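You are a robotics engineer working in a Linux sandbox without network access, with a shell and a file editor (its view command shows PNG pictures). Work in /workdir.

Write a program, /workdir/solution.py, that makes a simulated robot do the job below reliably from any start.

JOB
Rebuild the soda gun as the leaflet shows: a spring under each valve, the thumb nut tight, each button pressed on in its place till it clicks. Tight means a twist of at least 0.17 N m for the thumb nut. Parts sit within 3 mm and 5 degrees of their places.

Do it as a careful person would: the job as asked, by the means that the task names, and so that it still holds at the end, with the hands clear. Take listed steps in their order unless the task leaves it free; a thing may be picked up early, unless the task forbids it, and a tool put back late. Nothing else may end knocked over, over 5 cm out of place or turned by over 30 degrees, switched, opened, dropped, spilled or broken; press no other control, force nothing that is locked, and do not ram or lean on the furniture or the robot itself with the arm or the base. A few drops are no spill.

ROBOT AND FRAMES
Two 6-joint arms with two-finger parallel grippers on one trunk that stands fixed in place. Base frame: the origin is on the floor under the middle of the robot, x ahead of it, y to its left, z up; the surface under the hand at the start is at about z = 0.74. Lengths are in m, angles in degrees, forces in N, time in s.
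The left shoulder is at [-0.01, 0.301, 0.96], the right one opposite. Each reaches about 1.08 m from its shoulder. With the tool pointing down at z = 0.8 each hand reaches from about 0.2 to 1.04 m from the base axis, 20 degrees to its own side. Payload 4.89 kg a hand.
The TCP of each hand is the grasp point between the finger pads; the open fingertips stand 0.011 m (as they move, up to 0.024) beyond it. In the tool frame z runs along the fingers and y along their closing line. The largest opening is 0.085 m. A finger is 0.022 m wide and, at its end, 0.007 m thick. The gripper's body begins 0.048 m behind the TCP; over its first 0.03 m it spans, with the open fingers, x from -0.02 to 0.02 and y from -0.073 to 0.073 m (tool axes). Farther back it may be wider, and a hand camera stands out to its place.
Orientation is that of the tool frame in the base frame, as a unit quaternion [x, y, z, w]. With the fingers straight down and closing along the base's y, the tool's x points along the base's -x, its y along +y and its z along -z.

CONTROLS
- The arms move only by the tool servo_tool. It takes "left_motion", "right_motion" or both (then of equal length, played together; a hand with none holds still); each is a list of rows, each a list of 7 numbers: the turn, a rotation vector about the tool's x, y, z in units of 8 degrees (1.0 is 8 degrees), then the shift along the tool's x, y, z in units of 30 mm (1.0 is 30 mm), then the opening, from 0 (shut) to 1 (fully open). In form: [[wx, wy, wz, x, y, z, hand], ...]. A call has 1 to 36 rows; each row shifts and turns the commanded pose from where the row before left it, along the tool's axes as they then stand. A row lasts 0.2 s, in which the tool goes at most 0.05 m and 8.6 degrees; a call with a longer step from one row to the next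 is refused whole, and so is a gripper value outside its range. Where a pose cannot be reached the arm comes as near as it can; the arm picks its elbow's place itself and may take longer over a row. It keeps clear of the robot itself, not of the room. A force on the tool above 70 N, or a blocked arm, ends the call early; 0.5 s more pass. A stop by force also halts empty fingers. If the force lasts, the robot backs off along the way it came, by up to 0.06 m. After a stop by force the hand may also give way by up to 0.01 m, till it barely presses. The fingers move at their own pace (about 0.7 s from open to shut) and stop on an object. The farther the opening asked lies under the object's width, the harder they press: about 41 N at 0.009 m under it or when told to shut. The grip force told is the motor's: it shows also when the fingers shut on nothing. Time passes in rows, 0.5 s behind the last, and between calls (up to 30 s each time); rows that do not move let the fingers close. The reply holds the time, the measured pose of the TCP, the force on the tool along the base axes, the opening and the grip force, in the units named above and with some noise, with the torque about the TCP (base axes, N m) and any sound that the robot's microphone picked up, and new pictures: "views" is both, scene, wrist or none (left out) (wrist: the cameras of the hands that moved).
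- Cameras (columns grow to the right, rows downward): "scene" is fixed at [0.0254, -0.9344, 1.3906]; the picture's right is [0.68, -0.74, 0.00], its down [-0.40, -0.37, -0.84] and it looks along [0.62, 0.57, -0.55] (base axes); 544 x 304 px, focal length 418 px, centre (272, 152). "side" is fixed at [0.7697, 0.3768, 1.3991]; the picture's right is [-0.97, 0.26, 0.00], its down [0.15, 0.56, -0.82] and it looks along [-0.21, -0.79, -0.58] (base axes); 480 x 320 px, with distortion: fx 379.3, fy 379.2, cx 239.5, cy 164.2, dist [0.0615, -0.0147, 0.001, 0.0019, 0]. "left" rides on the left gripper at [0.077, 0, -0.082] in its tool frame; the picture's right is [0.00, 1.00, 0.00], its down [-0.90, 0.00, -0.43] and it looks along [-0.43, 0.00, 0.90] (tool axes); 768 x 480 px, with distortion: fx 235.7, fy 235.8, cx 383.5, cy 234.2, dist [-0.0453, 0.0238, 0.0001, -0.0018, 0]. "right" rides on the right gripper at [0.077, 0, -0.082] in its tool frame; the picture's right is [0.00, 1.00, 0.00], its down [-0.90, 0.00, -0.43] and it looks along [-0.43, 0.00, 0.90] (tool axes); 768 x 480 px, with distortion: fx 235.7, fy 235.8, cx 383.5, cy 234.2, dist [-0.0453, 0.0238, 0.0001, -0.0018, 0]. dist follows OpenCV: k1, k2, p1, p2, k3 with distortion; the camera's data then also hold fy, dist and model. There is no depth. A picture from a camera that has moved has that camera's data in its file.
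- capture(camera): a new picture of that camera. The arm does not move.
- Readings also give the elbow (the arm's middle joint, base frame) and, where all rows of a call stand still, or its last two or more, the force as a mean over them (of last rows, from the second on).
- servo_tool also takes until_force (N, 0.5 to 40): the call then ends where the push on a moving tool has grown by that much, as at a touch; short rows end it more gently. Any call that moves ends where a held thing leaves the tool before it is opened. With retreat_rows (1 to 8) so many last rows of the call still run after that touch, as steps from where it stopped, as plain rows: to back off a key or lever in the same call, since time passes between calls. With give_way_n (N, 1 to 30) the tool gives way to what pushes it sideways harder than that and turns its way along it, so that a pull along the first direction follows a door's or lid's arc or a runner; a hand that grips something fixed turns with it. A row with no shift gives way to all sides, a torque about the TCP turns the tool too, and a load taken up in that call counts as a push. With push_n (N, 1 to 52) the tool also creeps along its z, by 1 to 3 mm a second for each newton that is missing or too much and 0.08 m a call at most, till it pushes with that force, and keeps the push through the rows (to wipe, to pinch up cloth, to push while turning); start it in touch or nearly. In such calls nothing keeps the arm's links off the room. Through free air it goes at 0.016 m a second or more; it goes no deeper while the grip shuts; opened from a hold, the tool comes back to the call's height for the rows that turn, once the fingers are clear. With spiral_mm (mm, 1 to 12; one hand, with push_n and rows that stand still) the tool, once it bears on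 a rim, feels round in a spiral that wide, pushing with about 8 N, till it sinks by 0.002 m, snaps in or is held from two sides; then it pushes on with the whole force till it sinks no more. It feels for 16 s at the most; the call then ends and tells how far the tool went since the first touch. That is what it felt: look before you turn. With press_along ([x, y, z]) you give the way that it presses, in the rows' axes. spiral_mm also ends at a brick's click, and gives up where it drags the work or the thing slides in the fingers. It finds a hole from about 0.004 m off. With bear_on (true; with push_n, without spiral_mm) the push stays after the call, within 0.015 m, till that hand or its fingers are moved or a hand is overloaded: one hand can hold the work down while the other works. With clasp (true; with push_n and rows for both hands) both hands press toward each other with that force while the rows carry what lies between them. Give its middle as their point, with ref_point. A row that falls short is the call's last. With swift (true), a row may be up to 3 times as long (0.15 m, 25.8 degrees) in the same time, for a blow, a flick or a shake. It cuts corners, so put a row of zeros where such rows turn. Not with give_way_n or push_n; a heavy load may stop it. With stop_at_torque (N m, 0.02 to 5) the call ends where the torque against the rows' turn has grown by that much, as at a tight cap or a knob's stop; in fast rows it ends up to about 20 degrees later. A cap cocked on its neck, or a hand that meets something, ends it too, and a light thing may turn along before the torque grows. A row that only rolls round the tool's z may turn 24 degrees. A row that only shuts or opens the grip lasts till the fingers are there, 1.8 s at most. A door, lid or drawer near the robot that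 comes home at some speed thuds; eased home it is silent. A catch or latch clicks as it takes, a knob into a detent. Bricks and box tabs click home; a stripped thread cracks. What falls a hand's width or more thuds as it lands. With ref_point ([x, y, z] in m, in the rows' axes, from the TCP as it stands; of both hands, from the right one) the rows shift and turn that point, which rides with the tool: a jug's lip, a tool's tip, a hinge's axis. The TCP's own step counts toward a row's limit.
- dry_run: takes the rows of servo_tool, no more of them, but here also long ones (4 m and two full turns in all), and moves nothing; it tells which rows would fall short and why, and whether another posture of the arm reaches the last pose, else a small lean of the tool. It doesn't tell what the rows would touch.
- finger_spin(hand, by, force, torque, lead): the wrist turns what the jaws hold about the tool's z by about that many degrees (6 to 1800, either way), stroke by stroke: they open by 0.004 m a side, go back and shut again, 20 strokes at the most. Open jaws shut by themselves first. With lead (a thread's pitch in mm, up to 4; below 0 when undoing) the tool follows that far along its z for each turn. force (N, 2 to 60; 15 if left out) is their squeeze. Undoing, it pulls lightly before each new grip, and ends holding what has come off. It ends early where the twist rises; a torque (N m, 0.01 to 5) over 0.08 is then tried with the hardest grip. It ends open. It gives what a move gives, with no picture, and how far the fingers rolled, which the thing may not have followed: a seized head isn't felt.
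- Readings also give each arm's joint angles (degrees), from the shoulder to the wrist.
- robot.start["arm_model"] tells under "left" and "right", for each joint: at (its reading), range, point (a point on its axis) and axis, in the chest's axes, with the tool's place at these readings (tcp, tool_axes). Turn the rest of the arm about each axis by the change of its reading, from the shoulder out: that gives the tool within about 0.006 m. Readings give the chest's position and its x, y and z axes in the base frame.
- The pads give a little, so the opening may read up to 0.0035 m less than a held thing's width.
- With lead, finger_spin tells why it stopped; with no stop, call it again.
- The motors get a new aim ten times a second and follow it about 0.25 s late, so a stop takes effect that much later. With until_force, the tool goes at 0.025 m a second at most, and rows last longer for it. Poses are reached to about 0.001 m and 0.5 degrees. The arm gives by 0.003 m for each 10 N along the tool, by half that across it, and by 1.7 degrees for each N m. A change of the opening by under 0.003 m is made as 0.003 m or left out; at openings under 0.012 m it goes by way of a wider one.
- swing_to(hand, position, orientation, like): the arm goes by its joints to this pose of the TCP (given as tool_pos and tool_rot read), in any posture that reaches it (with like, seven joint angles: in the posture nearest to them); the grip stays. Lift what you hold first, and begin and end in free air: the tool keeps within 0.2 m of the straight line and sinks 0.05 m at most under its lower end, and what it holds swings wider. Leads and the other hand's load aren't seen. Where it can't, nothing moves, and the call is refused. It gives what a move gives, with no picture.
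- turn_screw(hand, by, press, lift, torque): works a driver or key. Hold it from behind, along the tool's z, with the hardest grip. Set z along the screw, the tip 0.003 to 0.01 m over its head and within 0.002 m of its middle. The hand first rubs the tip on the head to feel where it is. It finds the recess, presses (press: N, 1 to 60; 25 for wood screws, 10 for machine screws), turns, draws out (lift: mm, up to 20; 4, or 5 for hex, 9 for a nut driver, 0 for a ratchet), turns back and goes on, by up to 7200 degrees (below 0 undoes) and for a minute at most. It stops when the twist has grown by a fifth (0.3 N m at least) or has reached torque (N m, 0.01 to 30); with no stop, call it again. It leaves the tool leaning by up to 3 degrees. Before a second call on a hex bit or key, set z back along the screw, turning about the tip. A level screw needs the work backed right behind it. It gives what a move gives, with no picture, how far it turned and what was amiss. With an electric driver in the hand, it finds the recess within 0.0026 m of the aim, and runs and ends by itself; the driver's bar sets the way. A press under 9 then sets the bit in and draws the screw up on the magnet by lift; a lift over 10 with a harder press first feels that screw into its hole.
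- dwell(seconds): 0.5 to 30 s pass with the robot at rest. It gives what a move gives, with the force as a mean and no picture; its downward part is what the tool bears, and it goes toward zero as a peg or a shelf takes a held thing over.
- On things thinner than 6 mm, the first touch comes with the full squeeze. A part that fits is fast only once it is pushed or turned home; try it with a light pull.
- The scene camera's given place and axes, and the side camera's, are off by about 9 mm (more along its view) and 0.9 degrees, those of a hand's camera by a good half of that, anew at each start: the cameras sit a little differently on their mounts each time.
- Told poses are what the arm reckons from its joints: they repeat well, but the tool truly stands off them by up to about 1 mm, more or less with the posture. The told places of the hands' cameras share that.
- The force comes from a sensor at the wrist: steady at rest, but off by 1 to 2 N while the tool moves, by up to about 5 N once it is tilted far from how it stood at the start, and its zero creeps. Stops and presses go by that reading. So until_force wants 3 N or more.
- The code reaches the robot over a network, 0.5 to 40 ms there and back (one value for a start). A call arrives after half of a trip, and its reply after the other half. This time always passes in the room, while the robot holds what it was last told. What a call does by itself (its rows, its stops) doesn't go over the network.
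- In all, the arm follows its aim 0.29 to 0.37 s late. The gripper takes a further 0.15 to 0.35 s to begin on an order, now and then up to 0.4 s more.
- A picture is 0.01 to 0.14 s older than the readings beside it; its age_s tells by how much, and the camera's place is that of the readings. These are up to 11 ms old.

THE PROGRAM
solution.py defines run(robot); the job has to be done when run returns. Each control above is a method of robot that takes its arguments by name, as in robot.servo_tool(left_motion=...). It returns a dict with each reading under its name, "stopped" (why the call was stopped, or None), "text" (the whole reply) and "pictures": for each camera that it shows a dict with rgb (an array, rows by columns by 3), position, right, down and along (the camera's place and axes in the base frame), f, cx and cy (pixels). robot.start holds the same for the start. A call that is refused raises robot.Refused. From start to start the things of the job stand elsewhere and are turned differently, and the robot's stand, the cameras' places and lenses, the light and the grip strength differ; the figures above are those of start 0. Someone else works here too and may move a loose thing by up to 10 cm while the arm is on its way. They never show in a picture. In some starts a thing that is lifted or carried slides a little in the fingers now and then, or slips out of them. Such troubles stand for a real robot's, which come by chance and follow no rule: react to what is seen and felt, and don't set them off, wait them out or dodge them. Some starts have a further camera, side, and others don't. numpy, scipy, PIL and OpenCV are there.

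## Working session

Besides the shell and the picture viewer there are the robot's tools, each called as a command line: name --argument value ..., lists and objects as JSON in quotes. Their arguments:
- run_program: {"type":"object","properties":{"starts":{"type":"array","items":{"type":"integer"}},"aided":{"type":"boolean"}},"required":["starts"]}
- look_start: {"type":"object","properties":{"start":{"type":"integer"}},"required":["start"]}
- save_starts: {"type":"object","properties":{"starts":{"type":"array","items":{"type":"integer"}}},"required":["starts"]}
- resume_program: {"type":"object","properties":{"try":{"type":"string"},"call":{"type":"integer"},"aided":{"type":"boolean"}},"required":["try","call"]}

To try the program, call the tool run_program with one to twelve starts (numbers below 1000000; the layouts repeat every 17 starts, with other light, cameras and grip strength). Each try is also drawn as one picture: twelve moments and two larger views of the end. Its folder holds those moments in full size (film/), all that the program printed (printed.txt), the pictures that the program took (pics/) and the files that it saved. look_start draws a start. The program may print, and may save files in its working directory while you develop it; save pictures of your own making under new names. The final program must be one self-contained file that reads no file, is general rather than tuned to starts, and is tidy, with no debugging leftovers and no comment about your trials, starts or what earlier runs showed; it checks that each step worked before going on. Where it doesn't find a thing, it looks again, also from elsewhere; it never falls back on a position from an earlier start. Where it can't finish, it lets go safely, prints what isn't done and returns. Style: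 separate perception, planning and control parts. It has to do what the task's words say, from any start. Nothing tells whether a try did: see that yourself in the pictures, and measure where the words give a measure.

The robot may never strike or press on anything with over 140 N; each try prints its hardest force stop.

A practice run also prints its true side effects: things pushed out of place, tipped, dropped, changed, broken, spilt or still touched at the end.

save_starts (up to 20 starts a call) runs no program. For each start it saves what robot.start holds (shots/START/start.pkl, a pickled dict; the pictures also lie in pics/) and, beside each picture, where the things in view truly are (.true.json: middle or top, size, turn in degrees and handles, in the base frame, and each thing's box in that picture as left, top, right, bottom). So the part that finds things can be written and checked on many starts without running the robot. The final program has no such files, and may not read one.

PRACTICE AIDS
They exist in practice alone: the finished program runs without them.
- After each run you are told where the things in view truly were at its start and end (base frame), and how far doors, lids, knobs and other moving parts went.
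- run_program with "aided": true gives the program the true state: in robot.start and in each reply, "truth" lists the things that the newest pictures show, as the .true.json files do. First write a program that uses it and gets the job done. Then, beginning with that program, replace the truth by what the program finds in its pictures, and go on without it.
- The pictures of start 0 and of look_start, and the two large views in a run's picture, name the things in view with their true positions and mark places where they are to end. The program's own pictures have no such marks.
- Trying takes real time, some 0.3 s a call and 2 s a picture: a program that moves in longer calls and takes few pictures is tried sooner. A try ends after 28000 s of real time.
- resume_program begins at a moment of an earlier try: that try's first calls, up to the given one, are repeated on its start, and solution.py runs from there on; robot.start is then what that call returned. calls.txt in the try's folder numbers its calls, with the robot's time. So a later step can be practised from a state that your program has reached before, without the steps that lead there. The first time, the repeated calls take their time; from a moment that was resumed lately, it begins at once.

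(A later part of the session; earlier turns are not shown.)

```bash
cd /workdir; cat src/20_plan.py
```

```text
# ======================================================================
# Planning
# ======================================================================
def patch_points(origin, first, second, step):
    """Points on the parallelogram that two vectors span."""
    a, b = (np.linspace(0, 1, int(np.linalg.norm(side) / step) + 2) for side in (first, second))
    return (origin + a[:, None, None] * first + b[None, :, None] * second).reshape(-1, 3)


def box_points(low, high, step=0.004):
    """Points on the top and the sides of a box."""
    low = np.array(low, float)
    x, y, z = np.diag(np.array(high) - low)
    faces = [(low + z, x, y), (low, x, z), (low + y, x, z), (low, y, z), (low + x, y, z)]
    return np.vstack([patch_points(*face, step) for face in faces])


def widened(box, margin):
    return np.array(box) + np.outer([-1, 1], [margin, margin, 0.0])


def within(point, box):
    """Whether a point lies over or under a box."""
    return bool(np.all(point[:2] > box[0][:2]) and np.all(point[:2] < box[1][:2]))


@dataclass
class Scene:
    """What is known of the bench."""
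    gun: Frame
    leaflets: list = field(default_factory=list)
    rack: Frame = None
    rest: Frame = None      # the plate's frame as it lay on its rest
    plate: Frame = None     # while it is loose
    clutter: np.ndarray = field(default_factory=lambda: np.zeros((0, 3)))
    parts: list = field(default_factory=list)       # the loose ones
    fitted: list = field(default_factory=list)      # those that stand on the gun
    covered: bool = False   # whether the plate is on

    def forget(self, part):
        """Strike out whatever is known at a part's place."""
        self.parts = [other for other in self.parts if np.linalg.norm(other.centre - part.centre) > 0.0115]

    def note(self, part):
        self.forget(part)
        self.parts.append(part)

    def flat_things(self):
        """(frame, box) of the loose plate and of the pieces of its rest."""
        things = [(self.plate, plate_box(min(self.plate.p[2] - TABLE_Z, 0.02)))] if self.plate else []
        return things + [(self.rest, box) for box in REST_BOXES if self.rest]

    def tall_solids(self, margin=0.003):
        return (gun_solids(self.gun, margin) + [self.gun.world(box_corners(*GUN_FITTINGS))]
                + [leaflet_solid(*leaflet, margin) for leaflet in self.leaflets])

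    def solids(self, margin=0.003):
        """The corners of the convex things that block the sight."""
        return self.tall_solids(margin) + [frame.world(box_corners(*widened(box, margin)))
                                           for frame, box in self.flat_things()]

    def on_gun(self, point):
        local = self.gun.local(point)
        return local[2] > GUN_HEAD[0][2] and (within(local, GUN_HEAD) or within(local, GUN_HANDLE))

    def level(self, point, radius=1.0):
        """The height of what a standing part of some radius, or a lying one, rests on at a place."""
        if self.on_gun(point):
            local = self.gun.local(point)
            if 0.01 < radius < 1 and np.linalg.norm((local - STUD)[:2]) < 0.003:
                return self.gun.p[2] + STUD_HEIGHT - NUT_ENTRY
            return self.gun.p[2] + (self.covered * PLATE_SEAT if within(local, GUN_HEAD) else GUN_HANDLE[1][2])
        if self.rack and within(self.rack.local(point), RACK_BOX):
            gaps = np.linalg.norm((DIMPLES - self.rack.local(point))[:, :2], axis=1)
            return self.rack.p[2] + (radius < DIMPLE_RADIUS and gaps.min() < 0.005) * DIMPLES[0, 2]
        tops = [frame.p[2] + box[1][2] for frame, box in self.flat_things() + [(self.gun, GUN_FOOT)]
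                if within(frame.local(point), box)]
        return max([TABLE_Z] + tops)

    def misleading(self, point):
        """Whether the corners, holes or sheen of other things could pass for a part at a place."""
        spots = np.vstack([self.clutter] + ([self.rack.world(box_corners(*RACK_BOX))] if self.rack else []))
        return bool(np.any(np.linalg.norm((spots - point)[:, :2], axis=1) < 0.014)) or any(
            within(frame.local(point), widened(box, 0.007))
            for frame, box in self.flat_things() + [(self.gun, GUN_FOOT)])

    def at_screw(self, point):
        return np.linalg.norm(self.gun.local(point) - FOOT_SCREWS, axis=1).min() < 0.008

    def in_clutter(self, point):
        tall = self.clutter[self.clutter[:, 2] > TABLE_Z + 0.04]
        return bool(np.any(np.linalg.norm((tall - point)[:, :2], axis=1) < 0.004))

    @property
    def near(self):
        """The x short of which the table, or the arm's reach, ends."""
        return max(NEAREST_X, self.gun.p[0] - 0.48)

    @property
    def far(self):
        """The x beyond which the hand might meet the wall behind the leaflets."""
        return self.gun.p[0] + 0.29

    def obstacles(self, without=None):
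        """Points on all things but one."""
        clouds = [self.gun.world(box_points(*box)) for box in GUN_BOXES + [GUN_FOOT]]
        if self.covered:
            clouds.append(self.gun.world(box_points(*plate_box(PLATE_THICKNESS)) + UP * PLATE_SEAT))
        clouds += [frame.world(box_points(*box)) for frame, box in self.flat_things() if frame is not without]
        if self.rack:
            clouds.append(self.rack.world(box_points(*RACK_BOX)))
        for leaflet in self.leaflets:
            corners = leaflet_solid(*leaflet, 0.001)
            clouds.append(patch_points(corners[2], corners[3] - corners[2], corners[4] - corners[2], 0.007))
            for foot, top, back in corners[2:].reshape(3, 2, 3).swapaxes(0, 1):
                clouds += [np.linspace(foot + share * (back - foot), top, 30) for share in np.linspace(0, 1, 20)]
        clouds.append(patch_points([self.far + 0.02, -0.9, TABLE_Z], np.array([0, 1.3, 0]), 0.35 * UP, 0.02))
        clutter = self.clutter
        for part in self.parts + self.fitted:
            if part.doubt < 0.8:
                clutter = clutter[(np.linalg.norm((clutter - part.centre)[:, :2], axis=1) > part.radius + 0.009)
                                  | (clutter[:, 2] > TABLE_Z + 0.04)]
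                clouds += [part.circle(radius, height, 12) for radius, low, high in SHAPES[part.kind]
                           for height in (low, (low + high) / 2, high) if part is not without]
        return np.vstack(clouds + [clutter])


def arm_posture(pose):
    """The middle lines of wrist and forearm, or None if the pose is out of the arm's reach."""
    wrist = pose.p - WRIST_LENGTH * pose.R[:, 2]
    span = wrist - SHOULDER
    distance = np.linalg.norm(span[:2])
    if distance < 0.26:
        return None
    turn = bearing(span) - np.degrees(np.arcsin(WRIST_SIDE / distance))
    side = heading(turn + 90)
    link = unit(np.cross(pose.R[:, 2], side))
    roll = np.degrees(np.arctan2(np.cross(pose.R[:, 0], link) @ pose.R[:, 2], -pose.R[:, 0] @ link))
    knuckle = wrist - WRIST_LINK * link
    end = knuckle - WRIST_SIDE * side
    stretch = np.linalg.norm(end - SHOULDER)
    if not 0.17 < stretch < UPPER_ARM + FOREARM - 0.006 or abs(roll) > 168 or abs(turn - pose.spin - roll) > 120:
        return None
    along = (UPPER_ARM ** 2 - FOREARM ** 2 + stretch ** 2) / (2 * stretch)
    line = (end - SHOULDER) / stretch
    elbow = SHOULDER + along * line + np.sqrt(UPPER_ARM ** 2 - along ** 2) * np.cross(line, side)
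    return np.array([[wrist - 0.025 * pose.R[:, 2], wrist], [wrist, knuckle - 0.025 * link],
                     [knuckle, end - 0.03 * side], [end, elbow]])


def hand_boxes(opening):
    """Boxes that enclose the hand and its camera, in the tool's frame."""
    inner, tip = opening / 2, fingertip(opening)
    knuckle, elbow = inner + 0.032, 0.066 + 0.165 * inner
    boxes = [((-0.011, inner, tip - 0.007), (0.011, inner + 0.0075, tip)),
             ((-0.011, inner, tip - 0.044), (0.011, inner + 0.0135, tip - 0.007)),
             ((-0.014, inner - 0.002, tip - 0.060), (0.014, knuckle, tip - 0.042)),
             ((-0.020, 0.0, -0.100), (0.020, elbow, -0.064))]
    link = np.linspace([knuckle, tip - 0.054], [elbow, -0.076], 6)
    boxes += [((-0.019, 0.0, back), (0.019, outer, front)) for (_, front), (outer, back) in zip(link, link[1:])]
    boxes += [((a[0], -b[1], a[2]), (b[0], -a[1], b[2])) for a, b in boxes]
    boxes += [((-0.038, -0.038, -0.21), (0.038, 0.038, -0.095)),
              ((-0.057, -0.019, -0.13), (-0.028, 0.019, -0.081)),
              ((0.030, -0.017, -0.126), (0.104, 0.017, -0.082))]
    return np.array(boxes)


def load_box(held):
    """A box about a small part or the plate, given in the tool's frame."""
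    if isinstance(held, Part):
        points = np.vstack([held.circle(held.radius, height) for height in (0.0, held.length)])
    else:
        points = held.world(box_corners(*plate_box(PLATE_THICKNESS)))
    return points.min(axis=0), points.max(axis=0)


def box_distance(points, boxes):
    """The least distance from some points to some boxes; negative inside."""
    if not len(points):
        return np.inf
    gaps = np.maximum(boxes[:, 0] - points[:, None], points[:, None] - boxes[:, 1])
    return float(np.min(np.linalg.norm(gaps.clip(0), axis=-1) + gaps.max(axis=-1).clip(max=0)))


def segment_distance(points, start, end):
    if not len(points):
        return np.inf
    share = ((points - start) @ (end - start) / np.sum((end - start) ** 2)).clip(0, 1)
    return float(np.linalg.norm(points - start - share[:, None] * (end - start), axis=1).min())


def clearance(pose, boxes, obstacles):
    """How far hand and wrist stay from the obstacles, up to 0.02; minus infinity out of reach."""
    links = arm_posture(pose)
    if links is None:
        return -np.inf
    points = pose.local(obstacles)
    low, high = boxes[:, 0].min(axis=0) - 0.02, boxes[:, 1].max(axis=0) + 0.02
    gap = box_distance(points[np.all((points > low) & (points < high), axis=1)], boxes)
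    high_ones = obstacles[obstacles[:, 2] > links[..., 2].min() - 0.085]
    return min(0.02, gap, *(segment_distance(high_ones, *link) - radius for link, radius in zip(links, LINK_RADII)))


def within_reach(pose):
    """The pose, drawn toward the shoulder as far as is needed to reach it."""
    inward = unit((SHOULDER - pose.p) * [1, 1, 0])
    poses = (pose.moved(inward * shift) for shift in np.arange(0, 0.3, 0.004))
    return next((pose for pose in poses if arm_posture(pose) is not None), pose)


def between(start, end, step, turn_step):
    """Evenly spaced poses after `start` up to `end`."""
    count = max(np.linalg.norm(end.p - start.p) / step,
                np.hypot(end.pitch - start.pitch, end.spin - start.spin) / turn_step)
    count = int(np.ceil(count - 1e-6))
    return [start.toward(end, (k + 1) / count) for k in range(count)]


def plan_route(start, goal, boxes, obstacles, hub):
    """Waypoints from one free pose to another, as low and direct as the obstacles allow."""
    def lifted(pose, z, like=None):
        like = like or pose
        return within_reach(Pose([*pose.p[:2], max(z, pose.p[2])], like.spin, like.pitch))

    def routes():
        if np.linalg.norm(goal.p - start.p) < 0.1:
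            yield [goal]
        for z in (TABLE_Z + 0.095, TABLE_Z + 0.125, TABLE_Z + 0.155, TABLE_Z + 0.19):
            up, over = lifted(start, z), lifted(goal, z)
            yield [up, over, goal]
            yield [up, lifted(start, z, goal), over, goal]
            yield [up, lifted(goal, z, start), over, goal]
        for z in (TABLE_Z + 0.12, TABLE_Z + 0.16, TABLE_Z + 0.2):
            out, back = (lifted(pose.moved(-pose.R[:, 2] * 0.05), z) for pose in (start, goal))
            middle = Pose([*hub[:2], z])
            yield [out, lifted(middle, z, start), lifted(middle, z, goal), back, goal]

    wanted = min(0.012, *(clearance(pose, boxes, obstacles) - 0.001 for pose in (start, goal)))
    best = (-np.inf, None)
    for route in routes():
        least = np.inf
        for pose in (pose for a, b in zip([start] + route, route) for pose in between(a, b, 0.015, 8)):
            least = min(least, clearance(pose, boxes, obstacles))
            if least <= best[0]:
                break
        if least >= wanted and least > -np.inf:
            return route
        best = max(best, (least, route), key=lambda entry: entry[0])
    return best[1] if best[0] > min(0.002, wanted - 0.002) else None


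def camera_pose(place, spin, pitch):
    """The pose of the tool that puts the camera at a place."""
    return Pose(place - Pose(np.zeros(3), spin, pitch).world(CAMERA_PLACE), spin, pitch)


def plan_look(target, size, opening, obstacles, spin, slant=0):
    """A free pose from which the camera sees a thing of some size from near by, or None.

    As far as may be it looks toward the bearing `spin`, and `slant` off the vertical.
    """
    def cost(option):
        distance, lean, turn, pitch = option
        aside = 0.00012 * abs(turn) + (0.002 * abs(wrap(turn)) if slant else 0.0)
        return distance + 0.0022 * abs(lean - slant) + 0.0005 * abs(pitch) + aside

    boxes = hand_boxes(opening)
    others = obstacles[np.linalg.norm(obstacles - target, axis=1) > size]
    options = product((0.135, 0.16, 0.19, 0.23, 0.28), (0, 8, 18, 28, 40, 50), range(-360, 361, 30), (0, 20, -20, -40))
    for distance, lean, turn, pitch in sorted(options, key=cost):
        spread = np.degrees(np.arctan(size / distance))
        if not FREE_SIGHT[0] + spread < lean + pitch < FREE_SIGHT[1] - spread:
            continue
        camera = target + distance * (UP * np.cos(np.radians(lean)) - heading(spin + turn) * np.sin(np.radians(lean)))
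        pose = camera_pose(camera, spin + turn, pitch)
        if (pose.p[2] > TABLE_Z + 0.06 and arm_posture(pose) is not None
                and segment_distance(others, target, camera) > 0.011 and clearance(pose, boxes, obstacles) > 0.012):
            return pose
    return None


@dataclass
class Grasp:
    """A way to hold a part."""
    pose: Pose
    width: float
    turn: float = 0.0       # the change of pitch with which to set it down again
    slack: float = 0.012    # how much wider the fingers open for it
    rough: bool = False     # whether it may turn between them as they close
    run_up: float = 0.028   # how far the hand comes in along its fingers

    opening = property(lambda self: self.width + self.slack)
    hover = property(lambda self: self.pose.moved(UP * 0.012 - self.pose.R[:, 2] * self.run_up))


GRIP_HEIGHT = {"spring": 0.007, "spool": 0.017, "nut": 0.005, "button": 0.008}
PAD_GAP = 0.0015    # between a fingertip and the surface under it


def pad_pose(point, inset, width, spin, pitch):
    """The pose in which the fingertips' edges pass a point at `inset` from their lower corners."""
    tool = Pose(np.zeros(3), spin, pitch)
    upward = tool.R[:, 0] * np.sign(tool.R[2, 0] + 1e-9)
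    return Pose(point + upward * (PAD_HALF_WIDTH - inset) - tool.R[:, 2] * fingertip(width), spin, pitch)


def pad_lean(pitch):
    """Which point of a leaning fingertip's edge to grip with: its inset, and its least height over the surface."""
    inset = PAD_HALF_WIDTH * (1 - 0.6 * min(1.0, abs(pitch) / 45))
    return inset, inset * np.sin(np.radians(abs(pitch))) + PAD_GAP


def plain_grasp(part, spin, pitch, turn=0.0):
    """A grasp across a standing part, or on a lying one from above."""
    inset, rise = pad_lean(pitch)
    if part.lying:
        lengthwise = abs(heading(spin) @ part.axis) < 0.5
        point = (part.centre if lengthwise else part.along(np.mean(part.body[1:]))) + UP * (rise - part.radius)
        width = part.length if lengthwise else 2 * part.radius
    else:
        height = GRIP_HEIGHT[part.kind] if part.upright else 0.0
        point = part.centre + UP * (max(height, rise + 0.001) - part.length / 2)
        width = 2 * SHAPES[part.kind][-1][0]
    return Grasp(pad_pose(point, inset, width, spin, pitch), width, turn)


def outstretched_grasp(part, spin, pitch):
    """A strongly leaning grasp on a standing part; a spool's stem is taken with the pads' far corners."""
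    grasp = plain_grasp(part, spin, pitch)
    if part.kind == "spool":
        grasp.pose = pad_pose(part.along(0.0205), 0.014, grasp.width, spin, pitch)
    return grasp


def rough_grasp(part, spin, pitch, aside):
    """A grasp from any side, with the pads off the part's middle by `aside`; it only serves to move the part."""
    middle, forward, closing = part.along(np.mean(part.body[1:])), heading(spin), heading(spin + 90)
    outline = np.vstack([part.circle(radius, height, 12) for radius, low, high in SHAPES[part.kind]
                         for height in np.linspace(low, high, 4)]) - middle
    across = outline[np.abs(outline @ forward - aside) < PAD_HALF_WIDTH + 0.003] @ closing
    inset, rise = pad_lean(pitch)
    point = middle + forward * aside + closing * (across.min() + across.max()) / 2 + UP * (outline[:, 2].min() + rise)
    return Grasp(pad_pose(point, inset, 0.012, spin, pitch), np.ptp(across), rough=True)


def raising_grasp(part, spin, pitch):
    """A slanting grasp on the top end of a lying part; a quarter turn of the hand then stands it up.

    A spool is taken by its body where the pads then pass its foot by little, and else by its stem.
    """
    slant = np.radians(abs(pitch))
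    inset = (part.radius - PAD_GAP) / np.sin(slant)
    height, width = (2 * PAD_HALF_WIDTH - inset) * np.cos(slant) - 0.001, 2 * part.radius
    if part.kind == "spool":
        height, width = (0.007, width) if abs(pitch) > 45 else (0.0205, 2 * SHAPES["spool"][-1][0])
    return Grasp(pad_pose(part.along(height), inset, width, spin, pitch), width, -90.0 * np.sign(pitch))


def grasp_choices(part):
    """Lists of grasps, the most useful kind first: ready to fit, ready to turn, only to move."""
    spins = np.arange(-170, 200, 10.0)
    leaning = (10, -10, 20, -20, 30, -30, 40, -40)
    if part.upright:
        yield [plain_grasp(part, spin, 0) for spin in spins]
        yield [plain_grasp(part, spin, pitch) for spin in spins for pitch in leaning]
        yield [outstretched_grasp(part, spin + nudge, sign * pitch)
               for spin in spins for nudge in (0, 5) for pitch in (36, 38, 40, 42, 45, 48) for sign in (1, -1)]
    elif part.lying:
        yaw = bearing(part.axis)
        ends = [part, replace(part, axis=-part.axis)] if part.kind == "spring" else [part]
        yield [raising_grasp(end, bearing(end.axis * pitch) + lap, pitch)
               for end in ends for pitch in (50, -40) for lap in (0, 360)]
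        for across in (0, 90):
            yield [plain_grasp(part, yaw + across + turn, pitch)
                   for turn in range(-360, 361, 180) for pitch in (0, *leaning)]
    else:
        yield [plain_grasp(part, spin, pitch, -90.0 * np.sign(pitch)) for spin in spins for pitch in (50, -40)]
        yield [plain_grasp(part, spin, pitch) for spin in spins for pitch in (0, *leaning)]
    ways = [(pitch, 0.0) for pitch in (0, *leaning, 50, -50)] + list(product((0, 15, -15), (0.006, -0.006)))
    yield [rough_grasp(part, spin, pitch, aside) for spin in spins for pitch, aside in ways]


def grasp_clearance(grasp, obstacles):
    boxes = hand_boxes(grasp.opening)
    least = np.inf
    for share in (0.0, 1.0, 0.5):
        least = min(least, clearance(grasp.pose.toward(grasp.hover, share), boxes, obstacles))
        if least < 0:
            break
    return least


def best_grasp(grasps, obstacles, spin):
    """(clearance, grasp): a clear one that leans little and is near a spin."""
    def cost(grasp):
        return 1e-4 * abs(grasp.pose.pitch) + 8e-6 * abs(grasp.pose.spin - spin)

    best = (-np.inf, -np.inf, None)
    for grasp in sorted(grasps, key=cost):
        if best[0] >= 0.009 - cost(grasp):
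            break
        gap = grasp_clearance(grasp, obstacles)
        worth = min(gap, 0.009, 3 * gap - 0.007) - cost(grasp)
        best = max(best, (worth, gap, grasp), key=lambda entry: entry[0])
    return best[1:]


def alike(pose, other):
    """Whether two poses put the fingers in about the same places."""
    return (np.linalg.norm(pose.p - other.p) < 0.008 and abs(pose.R[:, 1] @ other.R[:, 1]) > 0.96
            and pose.R[:, 2] @ other.R[:, 2] > 0.96)


def plan_grasp(part, obstacles, spin, blocked=()):
    """The most useful grasp that is clear of other things, if need be with the fingers barely open; or None.

    Poses like the `blocked` ones are left out.
    """
    overhung = segment_distance(obstacles, part.centre + UP * 0.04, part.centre + UP * 0.1) < 0.008
    run_up, tight = 0.06 if overhung else Grasp.run_up, []
    for choices in grasp_choices(part):
        grasps = [grasp for grasp in choices if not any(alike(grasp.pose, pose) for pose in blocked)]
        for slack in (0.012, 0.007):
            gap, grasp = best_grasp([replace(grasp, slack=slack, run_up=run_up) for grasp in grasps], obstacles, spin)
            if gap > 0.0033:
                return grasp
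            tight.append((gap, grasp))
    gap, grasp = max(tight, key=lambda entry: entry[0])
    return grasp if gap > 0.0005 else None


def easy_to_take(part, obstacles):
    """Whether there is room for the most useful kind of grasp, also if the part turns a little as it is let go."""
    ways = (replace(part, axis=turn_about(UP, angle) @ part.axis) for angle in (0, 20, -20))
    return all(any(grasp_clearance(grasp, obstacles) > 0.005 for grasp in next(grasp_choices(way))) for way in ways)


def plan_set_down(held, grasp, scene):
    """Where to set a held part (given in the tool's frame) down in the open: (grasp there, part there), or None."""
    obstacles = scene.obstacles()
    grid = level_grid([scene.gun.p[0] - 0.14, scene.gun.p[1] - 0.12, TABLE_Z + 0.01], 0.3, 0.02).reshape(-1, 3)
    distance = np.linalg.norm((grid - SHOULDER)[:, :2], axis=1)
    grid = grid[(distance > 0.42) & (distance < 0.72) & (grid[:, 0] > 0.42) & (grid[:, 0] < scene.gun.p[0])]
    room = cKDTree(obstacles).query(grid)[0].clip(0, 0.09) - 0.04 * np.linalg.norm(grid - scene.gun.p, axis=1)
    spins = sorted(np.arange(-170, 200, 15.0), key=lambda spin: abs(spin - grasp.pose.spin))
    second_best = None
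    for spot, spin in product(grid[np.argsort(-room)[:12]], spins):
        tool = Pose(np.zeros(3), spin, grasp.pose.pitch + grasp.turn)
        part = replace(held, centre=spot).resting(TABLE_Z, tool.R @ held.axis)
        tool = tool.moved(part.centre - tool.world(held.centre))
        lowest = tool.world(box_corners(*hand_boxes(grasp.width)[0]))[:, 2].min()
        there = Grasp(tool.moved(UP * max(0.0, TABLE_Z + 0.0005 - lowest)), grasp.width)
        if grasp_clearance(there, obstacles) > 0.008:
            if easy_to_take(part, obstacles):
                return there, part
            second_best = second_best or (there, part)
    return second_best


def plan_plate_grasp(plate, obstacles, gun):
    """A clear grasp across the plate, as near its middle as may be, or None."""
    best = (-np.inf, None)
    for shift, turn in product(np.arange(-0.045, 0.046, 0.005), range(-360, 361, 180)):
        along, spin = np.mean(PLATE_ENDS) + shift, plate.yaw + turn
        corners = plate.world(box_corners((along - PAD_HALF_WIDTH, -PLATE_WIDTH / 2, 0.0),
                                          (along + PAD_HALF_WIDTH, PLATE_WIDTH / 2, 0.0)))
        depth = min(0.0075, corners[:, 2].min() - TABLE_Z - 0.001)
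        pitch = np.degrees(np.arcsin(plate.R[:, 2] @ heading(spin)))
        grasp = Grasp(pad_pose(plate.world([along, 0.0, -depth]), PAD_HALF_WIDTH, PLATE_WIDTH, spin, pitch),
                      PLATE_WIDTH)
        gap = min(grasp_clearance(grasp, obstacles), 0.005)
        worth = gap - 0.07 * abs(shift) - 5e-6 * abs(spin - gun.yaw) - 0.001 * (turn % 360 != 0)
        if gap > 0.0005:
            best = max(best, (worth, grasp), key=lambda entry: entry[0])
    return best[1]


def reachable_spin(point, yaw, step, near):
    """Of the spins yaw + k * step at which the upright tool reaches a point, the one nearest another."""
    spins = [spin for spin in yaw + np.arange(-360, 361, step) if arm_posture(Pose(point, spin)) is not None]
    return min(spins, key=lambda spin: abs(spin - near), default=yaw)


def survey_poses(gun, style):
    """Poses from which to see the bench about the gun; each style looks from elsewhere."""
    if style == 0:
        spin, columns, rows = 0, (0.06, -0.12, -0.30), (0.22, 0.0, -0.25)
    else:
        spin, columns = (-90 if style == 1 else 90), (0.075, -0.11, -0.33)
        rows = np.array([0.26, 0.09, -0.08, -0.25, -0.42]) + heading(spin)[1] * 0.05
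    poses = [within_reach(Pose([gun.p[0] + x, gun.p[1] + y, TABLE_Z + 0.175], spin))
             for k, x in enumerate(columns) for y in rows[::(-1) ** k]]
    return [pose for pose in poses if arm_posture(pose) is not None]
```

```bash
cd /workdir; cat src/30_arm.py; sed -n 1,260p src/40_job.py
```

```text
# ======================================================================
# Control
# ======================================================================
class Unfinished(Exception):
    """The job cannot go on."""


class Setback(Exception):
    """A move went wrong; the step can be tried again."""


class Arm:
    """The right arm: keeps track of the commanded pose and turns poses into servo rows."""

    def __init__(self, robot):
        self.robot, self.reading = robot, robot.start
        self.calibration = Calibration()
        self.opening = MAX_OPENING
        self.holding = False
        self.clicks = 0         # how often a catch was heard to take
        self.popped = False     # whether one was heard to let go
        self.adopt_measured_pose()

    position = property(lambda self: np.array(self.reading["right_tool_pos"]))
    width = property(lambda self: self.reading["right_width"])
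    stopped = property(lambda self: self.reading["stopped"])

    def listen(self, reply):
        heard = str(reply.get("heard"))
        self.clicks += "snap" in heard or "click" in heard
        self.popped |= "pop" in heard
        return reply

    def adopt_measured_pose(self):
        """Take the measured pose for the commanded one, after the robot has moved the latter by itself."""
        self.commanded = Frame(Rotation.from_quat(self.reading["right_tool_rot"]).as_matrix(), self.position)
        joints, (_, closing, along) = self.reading["right_joint angles"], self.commanded.R.T
        spin = joints[0] - joints[-1] + wrap(bearing(closing) - 90 - joints[0] + joints[-1])
        self.pose = Pose(self.position, spin, np.degrees(np.arctan2(-along @ heading(spin), -along[2])))
        self.exact = False

    def swing(self, pose):
        """Go to a pose by the joints; this makes the commanded pose exactly known."""
        try:
            self.reading = self.listen(self.robot.swing_to(
                hand="right", position=pose.p.tolist(), orientation=Rotation.from_matrix(pose.R).as_quat().tolist(),
                like=self.reading["right_joint angles"]))
        except self.robot.Refused:
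            return self.adopt_measured_pose()
        self.pose = self.commanded = pose
        self.exact = True
        if self.stopped:
            self.adopt_measured_pose()
        self.check_hold()

    def play(self, poses, **options):
        """Go through poses, one to a row; False if the move was stopped."""
        if self.commanded is not self.pose:
            poses = [self.pose] + poses
        for first in range(0, len(poses), 36):
            path = [self.commanded] + poses[first:first + 36]
            rows = [[*(Rotation.from_matrix(a.R.T @ b.R).as_rotvec(degrees=True) / 8).tolist(),
                     *(a.local(b.p) / 0.03).tolist(), self.opening / MAX_OPENING] for a, b in zip(path, path[1:])]
            self.reading = self.listen(self.robot.servo_tool(right_motion=rows, **options))
            self.pose = self.commanded = path[-1]
            if self.stopped:
                self.adopt_measured_pose()
                break
        self.check_hold()
        return not self.stopped

    def check_hold(self):
        if self.holding and self.width < self.opening + 0.0035:
            self.holding = False
            raise Setback("the held thing has left the fingers")

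    def follow(self, waypoints):
        """Go through free air along straight lines, and come to rest."""
        poses = []
        for start, end in zip([self.pose] + waypoints, waypoints):
            leg = between(start, end, 0.04 if np.linalg.norm((end.p - start.p)[:2]) > 0.06 else 0.025, 8)
            poses += leg + leg[-1:]
        goal = waypoints[-1]
        if not self.play(poses + [goal]):
            raise Setback("the arm was stopped on its way")
        miss = np.linalg.norm(self.position - goal.p)
        if miss > 0.012:
            self.adopt_measured_pose()
            raise Setback("the arm fell short")
        if miss > 0.0015 or not self.exact:
            self.swing(goal)

    def shift(self, vector):
        """A short straight move away from the work."""
        self.play(between(self.pose, self.pose.moved(vector), 0.012, 8))

    def back_off(self):
        with suppress(Setback):
            self.shift(UP * 0.02)

    def rise_to(self, z):
        if self.pose.p[2] < z:
            self.shift(UP * (z - self.pose.p[2]))

    def probe(self, goal, slow=0.008, force=4.0, step=0.002):
        """Go toward a pose, slowly over the last stretch, till something is touched; returns what is left."""
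        distance = np.linalg.norm(goal.p - self.pose.p)
        near = self.pose.toward(goal, max(0.0, 1 - slow / distance))
        self.play(between(self.pose, near, 0.005, 8) + between(near, goal, step, 8), until_force=force)
        return float(np.linalg.norm(goal.p - self.position))

    def feel_for_hole(self, millimetres):
        self.play([self.pose] * 2, push_n=4, spiral_mm=millimetres)
        self.adopt_measured_pose()

    def grip(self, opening):
        self.opening, self.holding = opening, False
        self.play([self.pose])
        return self.width

    def screw(self, by, torque):
        """Turn a held nut stroke by stroke; True if the twist stopped it. The fingers end open."""
        self.holding = False
        self.reading = self.robot.finger_spin(hand="right", by=by, force=15, torque=torque, lead=np.sign(by) * 1.0)
        self.opening = self.width
        self.adopt_measured_pose()
        return bool(self.stopped)

    def look(self):
        picture = self.listen(self.robot.capture(camera="right"))["pictures"]["right"]
        return View(picture, self.width, self.calibration)


MOST_SURVEYS = 12


class Handler:
    """Finds the things on the bench and brings them into the hand."""

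    def __init__(self, robot):
        self.robot, self.arm = robot, Arm(robot)
        self.scene = None
        self.surveys = 0
        self.troubles = []      # places at which a look or a grasp came to nothing
        self.blocked = []       # grasps on the way to which the fingers met something
        self.first_seen = []    # the parts as they were laid out
        self.held = None        # the thing taken last, in the tool's frame, till it is let go
        self.grasp = None
        self.first_width = 0.0  # of the grip on it

    # ---- moving ----
    def travel(self, goal):
        """Go to a free pose, round the things on the bench."""
        boxes = hand_boxes(max(self.arm.width, self.arm.opening))
        if self.held:
            boxes = np.concatenate([boxes, [load_box(self.held)]])
        hub = self.scene.gun.p - [0.17, 0.0, 0.0]
        route = plan_route(self.arm.pose, goal, boxes, self.scene.obstacles(), hub)
        if route is None:
            raise Setback("no free way")
        self.arm.follow(route)

    def look_at(self, point, spin, size=0.02, slant=0):
        pose = plan_look(point, size, max(self.arm.width, self.arm.opening), self.scene.obstacles(), spin, slant)
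        if pose is None:
            raise Setback("no place to look from")
        self.travel(pose)
        return self.arm.look()

    def look_round(self, point, spin, size=0.02):
        """Slanting pictures of a place from four sides."""
        return [self.look_at(point, turn, size, slant=40) for turn in sorted(wrap(spin + np.arange(0, 360, 90)))]

    # ---- finding ----
    def explore(self):
        """Find the gun, calibrate the camera on it and map the bench."""
        self.robot.swing_to(hand="left", position=[0.40, 0.42, 1.15], orientation=[0, 1, 0, 0],
                            like=self.robot.start["left_joint angles"])
        gun, overviews = None, []
        for place in ([0.72, -0.28], [0.80, 0.05], [0.80, -0.55], [0.60, -0.1], [0.60, -0.45]):
            if gun and len(overviews) >= 3:
                break
            pose = Pose([*place, TABLE_Z + 0.34], 0, -12)
            if not overviews:
                self.arm.swing(pose)
            self.arm.follow([pose])
            overviews.append(self.arm.look())
            gun = gun or find_gun(overviews[-1], pose.p + [0.03, 0.0, 0.0], 0.25)
        if gun is None:
            raise Unfinished("the gun was not found")
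        gun = self.calibrate_camera(gun)
        overviews = [View(view.picture, view.opening, self.arm.calibration) for view in overviews]
        self.scene = Scene(gun, find_leaflets(overviews, gun))
        self.survey(with_plate=True)
        self.first_seen = list(self.scene.parts)

    def calibrate_camera(self, gun):
        """Look at the bores from all round to learn how the camera sits; returns the gun's exact frame."""
        calibration, views, positions = self.arm.calibration, [], []
        self.arm.follow([within_reach(Pose([*gun.p[:2], TABLE_Z + 0.30]))])
        stations = [(0, 0.07, 0.0, 0.12), (90, 0.0, 0.0, 0.09), (90, 0.06, 0.05, 0.05),
                    (0, 0.0, 0.0, 0.07), (-90, 0.06, -0.05, 0.05), (-90, 0.0, 0.0, 0.09)]
        for lift in (0.0, 0.02):
            for spin, ahead, side, height in stations:
                place = gun.p + heading(spin) * ahead + heading(spin + 90) * side + UP * (height + lift)
                self.arm.follow([within_reach(Pose(place, spin))])
                views.append(self.arm.look())
                positions.append(self.arm.position)
            calibration.place, calibration.offset = tie_camera(views, positions)
            views = [View(view.picture, view.opening, calibration) for view in views]
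            mount, exact_gun, error = calibrate(views, gun)
            if error < 0.6:
                calibration.mount = mount
                calibration.white = white_balance(views[:1], exact_gun)
                return exact_gun
        raise Unfinished("the camera could not be calibrated on the gun")

    def survey(self, with_plate=False):
        """Look over the whole bench, each time from other places, and note where the loose things are."""
        scene, views = self.scene, []
        self.arm.opening = MAX_OPENING
        self.arm.follow([within_reach(Pose([*self.arm.pose.p[:2], TABLE_Z + 0.175], self.arm.pose.spin))])
        for pose in survey_poses(scene.gun, self.surveys % 3):
            self.travel(pose)
            views.append(self.arm.look())
        self.surveys += 1
        if with_plate:
            scene.plate = find_plate(views, scene.tall_solids())
            scene.rest = scene.rest or scene.plate
        scene.rack = scene.rack or find_rack(views, scene.gun, scene.solids())
        grid = level_grid([scene.gun.p[0] - 0.06, scene.gun.p[1] - 0.07, TABLE_Z + 0.007], 0.46, 0.002)
        scene.clutter = find_clutter(views, scene, grid)
        self.update_parts(views, grid)
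        if scene.plate and not with_plate:
            grid = level_grid(scene.plate.world([np.mean(PLATE_ENDS), 0.0, 0.007]), 0.066, 0.002)
            for part in spot_parts(views, scene, grid)[0]:
                scene.note(part)

    def update_parts(self, views, grid):
        """Replace what is known of the small parts where some pictures show the bench."""
        found, seen = spot_parts(views, self.scene, grid)
        shown = grid[ndi.binary_erosion(seen, iterations=6)]
        self.scene.parts = [part for part in self.scene.parts
                            if not np.any(np.linalg.norm((shown - part.centre)[:, :2], axis=1) < 0.002)]
        for part in found:
            self.scene.note(part)

    def trouble_at(self, part):
        return sum(np.linalg.norm(place - part.centre) < 0.012 for place in self.troubles)

    def inspect(self, part):
        """A close look at a part and its neighbours; returns it as it now is, or None.

        One picture from above will do for a part that plainly stands where it stood at first.
        """
        scene = self.scene
        self.arm.opening = 2 * part.radius + 0.012
        views = [self.look_at(part.centre, scene.gun.yaw + 90 * self.trouble_at(part))]
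        fresh = identify(views, part.centre, scene)
        if fresh and fresh.score > 0.4 and not (
                fresh.upright and fresh.doubt < 0 and not self.trouble_at(part)
                and any(np.linalg.norm(fresh.centre - other.centre) < 0.004 for other in self.first_seen)):
            views += self.look_round(fresh.centre, bearing(fresh.axis))
            fresh = identify(views, fresh.centre, scene)
        found = fresh and fresh.doubt < 1 and fresh.name == part.name
        self.update_parts(views[:1], level_grid([*part.centre[:2], TABLE_Z + 0.007], 0.055 if found else 0.13, 0.002))
        scene.forget(part)
        if fresh and fresh.doubt < 1:
            scene.note(fresh)
        return fresh if found else None

    def find(self, name):
        """A part of some name that has just been seen from close by.

        Of equally sure ones, those that take a leaning hand come first, while the gun is still bare.
        """
        def rank(part):
            doubt = max(part.doubt, 0.2) + 0.6 * self.scene.misleading(part.centre)
            return -1.0 if self.scene.on_gun(part.centre) else doubt + 0.5 * self.trouble_at(part)

        def order(part):
            easy = arm_posture(Pose(part.centre + UP * 0.02)) is not None
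            return rank(part), easy, np.linalg.norm(part.centre - SHOULDER)

        for surveys, patience in enumerate((0.85, 1.1, 1.7, 2.5)):
            if surveys and self.surveys < MOST_SURVEYS:
                self.survey()
            while known := [part for part in self.scene.parts
                            if part.name == name and rank(part) < patience and self.trouble_at(part) < 5]:
                part = min(known, key=order)
                try:
                    if fresh := self.inspect(part):
                        return fresh
                except Setback:
                    self.arm.back_off()
                self.troubles.append(part.centre)
        raise Unfinished(f"no {name} was found that can be taken")

    # ---- grasping ----
    def take(self, held, grasp, squeeze=0.0):
        """Close on a thing and lift it; False if it isn't there or something is in the way."""
        arm = self.arm
        arm.opening = grasp.opening
        self.travel(grasp.hover)
        least = 0.004 if grasp.rough else grasp.width - 0.003
        if arm.probe(grasp.pose, slow=0.0) > 0.0025:
            self.blocked.append(grasp.pose)
        elif least < arm.grip(squeeze) < grasp.width + 0.0018:
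            self.held, self.grasp, self.first_width, arm.holding = held, grasp, arm.width, True
            return True
        arm.grip(grasp.opening)
        arm.play(between(arm.pose, grasp.hover, 0.012, 8))
        return False

    def lift(self):
        clear = self.grasp.pose.moved(UP * 0.007)
        self.arm.play(between(self.arm.pose, clear, 0.007, 8) + between(clear, self.grasp.hover, 0.012, 8))

    def let_go(self, slack):
        self.held = None
        self.arm.grip(self.grasp.width + slack)

    def pick(self, part):
        """Lift a part that has just been seen; None if there is no room for the hand, False if it is missed."""
        grasp = plan_grasp(part, self.scene.obstacles(without=part), self.scene.gun.yaw, self.blocked)
        if grasp is None:
            return None
        self.scene.forget(part)
        try:
            if self.take(replace(part, centre=grasp.pose.local(part.centre), axis=part.axis @ grasp.pose.R), grasp):
                self.lift()
        finally:
            if not self.arm.holding:
                self.scene.note(part)
        return self.arm.holding

    def fetch(self, name):
        """Bring a part into the upright hand.

        A part that lies, or that the upright hand cannot get at, is first stood up in the open.
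        """
        for _ in range(12):
            part = self.find(name)
            picked = self.pick(part)
            if picked and part.upright and self.grasp.pose.pitch == 0 and not self.grasp.rough:
                return
            if picked:
                self.put_away()
            elif picked is False or not self.make_room(part):
                self.troubles.append(part.centre)
        raise Unfinished(f"the {name} could not be picked up")

    def make_room(self, part):
        """Set aside a neighbour that is in the way of a part; False if there is none."""
        scene = self.scene
        others = [other for other in scene.parts if other is not part and other.doubt < 0.5
                  and np.linalg.norm(other.centre - part.centre) < 0.17]
        if not plan_grasp(part, replace(scene, parts=[]).obstacles(), scene.gun.yaw):
            return False
        for other in sorted(others, key=lambda other: np.linalg.norm(other.centre - part.centre)):
            if plan_grasp(other, scene.obstacles(without=other), scene.gun.yaw):
                other = self.inspect(other)
                if other and self.pick(other):
                    self.put_away()
                    return True
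                break
        return False

    def fetch_plate(self):
        """Bring the plate into the hand; False if that has to be tried again."""
        scene = self.scene
        if scene.plate is None:
            self.survey(with_plate=True)
            return False
        self.arm.opening = PLATE_WIDTH + 0.012
        view = self.look_at(scene.plate.world([np.mean(PLATE_ENDS), 0.0, 0.0]), wrap(scene.plate.yaw), 0.052)
        plate = scene.plate = find_plate([view], [], (scene.plate.p[2] - PLATE_THICKNESS, TABLE_Z))
        if plate and plate.R[2, 2] > 0.999 and plate.p[2] > TABLE_Z + PLATE_REST:
            scene.rest = plate
        grasp = plate and plan_plate_grasp(plate, scene.obstacles(without=plate), scene.gun)
        if not grasp or not self.take(Frame(grasp.pose.R.T @ plate.R, grasp.pose.local(plate.p)), grasp, 0.04):
            return False
        scene.plate = None
        self.lift()
        return True

    def put_away(self):
        """Set the held part on an open piece of the table, or the plate back where it lay."""
        held, there = self.held, self.grasp
        if isinstance(held, Part):
            there, part = plan_set_down(held, there, self.scene) or (None, None)
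```

```bash
cd /workdir; sed -n 260,530p src/40_job.py
```

```text
            there, part = plan_set_down(held, there, self.scene) or (None, None)
        if there is None:
            raise Unfinished("there is no room to set a part down")
        self.travel(there.pose.moved(UP * 0.03))
        self.arm.probe(there.pose.moved(-UP * 0.002))
        self.let_go(there.slack)
        self.arm.shift(there.hover.p - there.pose.p)
        if isinstance(held, Part):
            self.scene.note(part)
        else:
            self.scene.plate = Frame(there.pose.R @ held.R, there.pose.world(held.p))


class Assembler:
    """The steps of the leaflet."""

    def __init__(self, robot):
        self.hands = Handler(robot)
        self.arm = self.hands.arm
        self.todo = list(STEPS)
        self.tries = Counter()

    scene = property(lambda self: self.hands.scene)
    gun = property(lambda self: self.hands.scene.gun)

    def work(self):
        self.hands.explore()
        while self.todo:
            step = name, bore = self.todo[0]
            self.tries[step] += 1
            if self.tries[step] > 12:
                raise Unfinished(f"the {name} would not go in place")
            try:
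                self.recover()
                if step in self.todo and self.fit(name, bore):
                    self.todo.remove(step)
                    if name in ("spring", "spool") and name not in dict(self.todo):
                        self.check_bores(name)
                        if name in dict(self.todo):
                            self.search_gun(name)
                if not self.hands.held:
                    self.check_buttons()
            except Setback:
                self.arm.back_off()

    # ---- checking and recovering ----
    def look_at_gun(self):
        self.arm.opening = PLATE_WIDTH
        return self.hands.look_at(self.gun.world([0.01, 0.0, 0.0]), self.gun.yaw, 0.045)

    def check_bores(self, name):
        """See which bores hold a spring, or a spool, with more looks at surprises, and put the steps right."""
        view = self.look_at_gun()
        empty = []
        for k, bore in enumerate(BORES):
            holds = bore_holds(view, self.gun, bore, name)
            if holds == ((name, k) in self.todo):
                looks = (self.hands.look_at(self.gun.world(bore), spin, slant=8) for spin in (-90, 0, 90))
                holds = any(bore_holds(look, self.gun, bore, name) for look in looks)
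            if not holds:
                empty.append((name, k))
        self.todo = empty + [step for step in self.todo if step[0] != name]
        if name == "spool":
            self.scene.fitted = [self.seated(name, bore) for k, bore in enumerate(BORES) if (name, k) not in empty]

    def check_buttons(self):
        """Press the fitted buttons once more if a catch was heard to let go, and put the steps right."""
        for _ in range(4):
            if not self.arm.popped:
                return
            self.arm.popped = False
            for bore, name in enumerate(BUTTONS):
                if (name, bore) not in self.todo and not self.check_button(name, bore):
                    self.todo.insert(0, (name, bore))
        raise Unfinished("a button keeps coming off its stem")

    def check_button(self, name, bore):
        """See and feel whether a button is on its stem, and press it hard; if it is astray, note where."""
        scene, button = self.scene, self.seated(name, BORES[bore])
        scene.fitted = [part for part in scene.fitted if part.name != name]
        seen = self.look_for(name)
        if seen and not self.stands_at(seen, BORES[bore]):
            scene.note(seen)
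        elif self.press_button(bore, force=33.0):
            scene.fitted.append(button)
        return button in scene.fitted

    def seated(self, name, place):
        """A part as it stands when it is fitted at a place of the gun."""
        part = Part(name, self.gun.world(place), score=1.0)
        return part.resting(self.gun.p[2] + (STEM_TOP - part.length if name == "spool" else PLATE_SEAT), UP)

    def stands_at(self, part, place):
        return part.upright and np.linalg.norm((self.gun.local(part.centre) - place)[:2]) < 0.004

    def recover(self):
        """Deal with what a failed try has left: a thing still in the hand, or one that fell."""
        hands, held, step = self.hands, self.hands.held, self.todo[0]
        if held is None:
            return
        if self.arm.holding:
            self.rise()
            return hands.put_away()
        hands.held = None
        self.arm.back_off()
        if np.linalg.norm((self.arm.pose.p - self.gun.p)[:2]) > 0.2:
            return
        name = held.name if isinstance(held, Part) else "plate"
        if name == step[0] and name in BUTTONS:
            if self.check_button(*step):
                self.todo.remove(step)
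            return
        if name == step[0] and name in ("spring", "spool"):
            self.check_bores(name)
        self.search_gun(name)

    def look_for(self, name):
        """The part of some name that is on top of the gun and not in a bore, or None."""
        views = [self.look_at_gun()] + self.hands.look_round(self.gun.world([0.01, 0.0, 0.0]), self.gun.yaw + 45, 0.03)
        return spot_on_gun(views, self.scene, name)

    def search_gun(self, name):
        """Note a thing that fell, if it has come to rest on top of the gun."""
        if name == "plate":
            self.scene.plate = find_plate([self.look_at_gun()], [], (self.gun.p[2] + STEM_TOP, self.gun.p[2]))
        elif loose := self.look_for(name):
            self.scene.note(loose)

    # ---- fitting ----
    def fit(self, name, bore):
        """One step; False if it has to be tried again."""
        if name == "plate":
            return self.hands.fetch_plate() and self.fit_plate()
        self.hands.fetch(name)
        if name == "nut":
            return self.fit_nut()
        return self.fit_button(name, bore) if name in BUTTONS else self.fit_valve_part(name, bore)

    def rise(self):
        self.arm.rise_to(self.gun.p[2] + 0.075)

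    def contact_pose(self, place):
        """The pose in which the held thing's foot, or the plate's underside, is at a place of the gun."""
        held, point = self.hands.held, self.gun.world(place)
        if isinstance(held, Part):
            foot, spin, step = held.along(0.0), self.gun.yaw, 180
        else:
            foot, step = held.world(-UP * PLATE_THICKNESS), 360
            spin = self.gun.yaw - bearing(Pose(np.zeros(3)).R @ held.R[:, 0])
        spin = reachable_spin(point + UP * 0.06, spin, step, self.arm.pose.spin)
        return Pose(point - Pose(np.zeros(3), spin).world(foot), spin)

    def hover(self, place):
        self.hands.travel(self.contact_pose([*place[:2], GUN_FITTINGS[1][2] + 0.012]))
        if self.arm.width < self.hands.first_width - 0.0018:
            raise Setback("the held thing has slid to the edge of the pads")

    def enter(self, place, depth, least, spiral=4):
        """Lower the held thing by up to `depth` past its first contact at a place; True if it went the `least` way.

        If it stays on the rim, the hand feels round for the way in, up to `spiral` millimetres away.
        """
        self.hover(place)
        contact = self.contact_pose(place)
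        self.arm.probe(contact.moved(-UP * depth), slow=depth + 0.005)
        if spiral and contact.p[2] - self.arm.position[2] < least:
            self.arm.feel_for_hole(spiral)
        return contact.p[2] - self.arm.position[2] >= least

    def touch(self, place):
        """Set the shut fingertips on what stands at a place of the gun; returns its height over the top face."""
        self.arm.opening = 0.0
        point = self.gun.world(place)
        spin = reachable_spin(point + UP * 0.06, self.gun.yaw, 90, self.arm.pose.spin)
        self.hands.travel(Pose(point + UP * (fingertip(0.0) + 0.045), spin))
        self.arm.grip(0.0)
        self.arm.probe(Pose(point + UP * (fingertip(0.0) + 0.014), spin), slow=0.016)
        return self.arm.position[2] - fingertip(0.0) - self.gun.p[2]

    def fit_valve_part(self, name, bore):
        depth, least = (0.0065, 0.004) if name == "spring" else (0.0155, 0.006)
        if not self.enter(BORES[bore], depth, least, spiral=5):
            return False
        self.hands.let_go(0.008)
        self.rise()
        if name == "spool":
            self.scene.fitted.append(self.seated(name, BORES[bore]))
        return True

    def fit_plate(self):
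        hands, place = self.hands, UP * STEM_TOP
        self.hover(place)
        view = self.arm.look()
        if seen := refit_plate(view, Frame(view.tool.R @ hands.held.R, view.tool.world(hands.held.p))):
            hands.held = Frame(view.tool.R.T @ seen.R, view.tool.local(seen.p))
        if not self.enter(place, 0.018, 0.006):
            return False
        hands.let_go(0.012)
        self.rise()
        self.scene.covered = True
        return True

    def fit_nut(self):
        if not self.enter(STUD + UP * STUD_HEIGHT, 2 * NUT_ENTRY, 0.003, spiral=5):
            return False
        self.hands.held = None
        tight = any(self.arm.screw(1800, torque) for torque in (0.28, 0.28, 0.28, 0.23, 0.2))
        self.rise()
        height = self.touch(STUD)
        self.rise()
        if tight and abs(height - NUT_TOP) < 0.003:
            self.scene.fitted.append(self.seated("nut", STUD))
            return True
        if seen := self.look_for("nut"):
            if self.stands_at(seen, STUD):
                raise Unfinished("the thumb nut does not come tight on the plate")
            self.scene.note(seen)
        return False

    def fit_button(self, name, bore):
        """Set a button on its stem and press it from above; pressed in the grip, it would take the fingers too deep.

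        The stem gives way under a feeling hand, so a button that misses it is rather grasped anew.
        """
        clicks, spiral = self.arm.clicks, 3 if self.tries[name, bore] > 3 else 0
        if not self.enter(BORES[bore] + UP * STEM_TOP, 0.012, 0.005, spiral) and self.arm.clicks == clicks:
            return False
        self.hands.let_go(0.005)
        self.rise()
        self.press_button(bore, force=20.0)
        if self.arm.clicks == clicks:
            return self.check_button(name, bore)
        self.scene.fitted.append(self.seated(name, BORES[bore]))
        return True

    def press_button(self, bore, force):
        """Press on a stem with the shut fingertips; True if there is a click, or a button as low as a fitted one."""
        clicks, height = self.arm.clicks, self.touch(BORES[bore])
        if height > BUTTON_TOP - 0.003:
            self.arm.probe(self.arm.pose.moved(-UP * 0.018), slow=0.018, force=force, step=0.001)
        self.rise()
        return self.arm.clicks > clicks or abs(height - BUTTON_TOP) < 0.003

    def leave(self):
        """Set down what is still held and take the hand away from the work."""
        with suppress(Unfinished, Setback, self.hands.robot.Refused):
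            if self.arm.holding:
                self.recover()
        with suppress(Setback, self.hands.robot.Refused):
            self.hands.held = None
            self.arm.grip(min(self.arm.width + 0.008, MAX_OPENING))
            self.arm.rise_to(TABLE_Z + 0.17)
            if self.scene:
                self.hands.travel(Pose([self.gun.p[0] - 0.2, self.gun.p[1], TABLE_Z + 0.26]))


def run(robot):
    assembler = Assembler(robot)
    try:
        assembler.work()
    except Exception as reason:     # whatever it is, the hand has to let go and leave
        left = ", ".join(f"{name} button" if name in BUTTONS else name if bore is None else f"{name} {bore + 1}"
                         for name, bore in assembler.todo)
        print(f"Stopped: {reason}. Not done: {left}.")
    assembler.leave()
```

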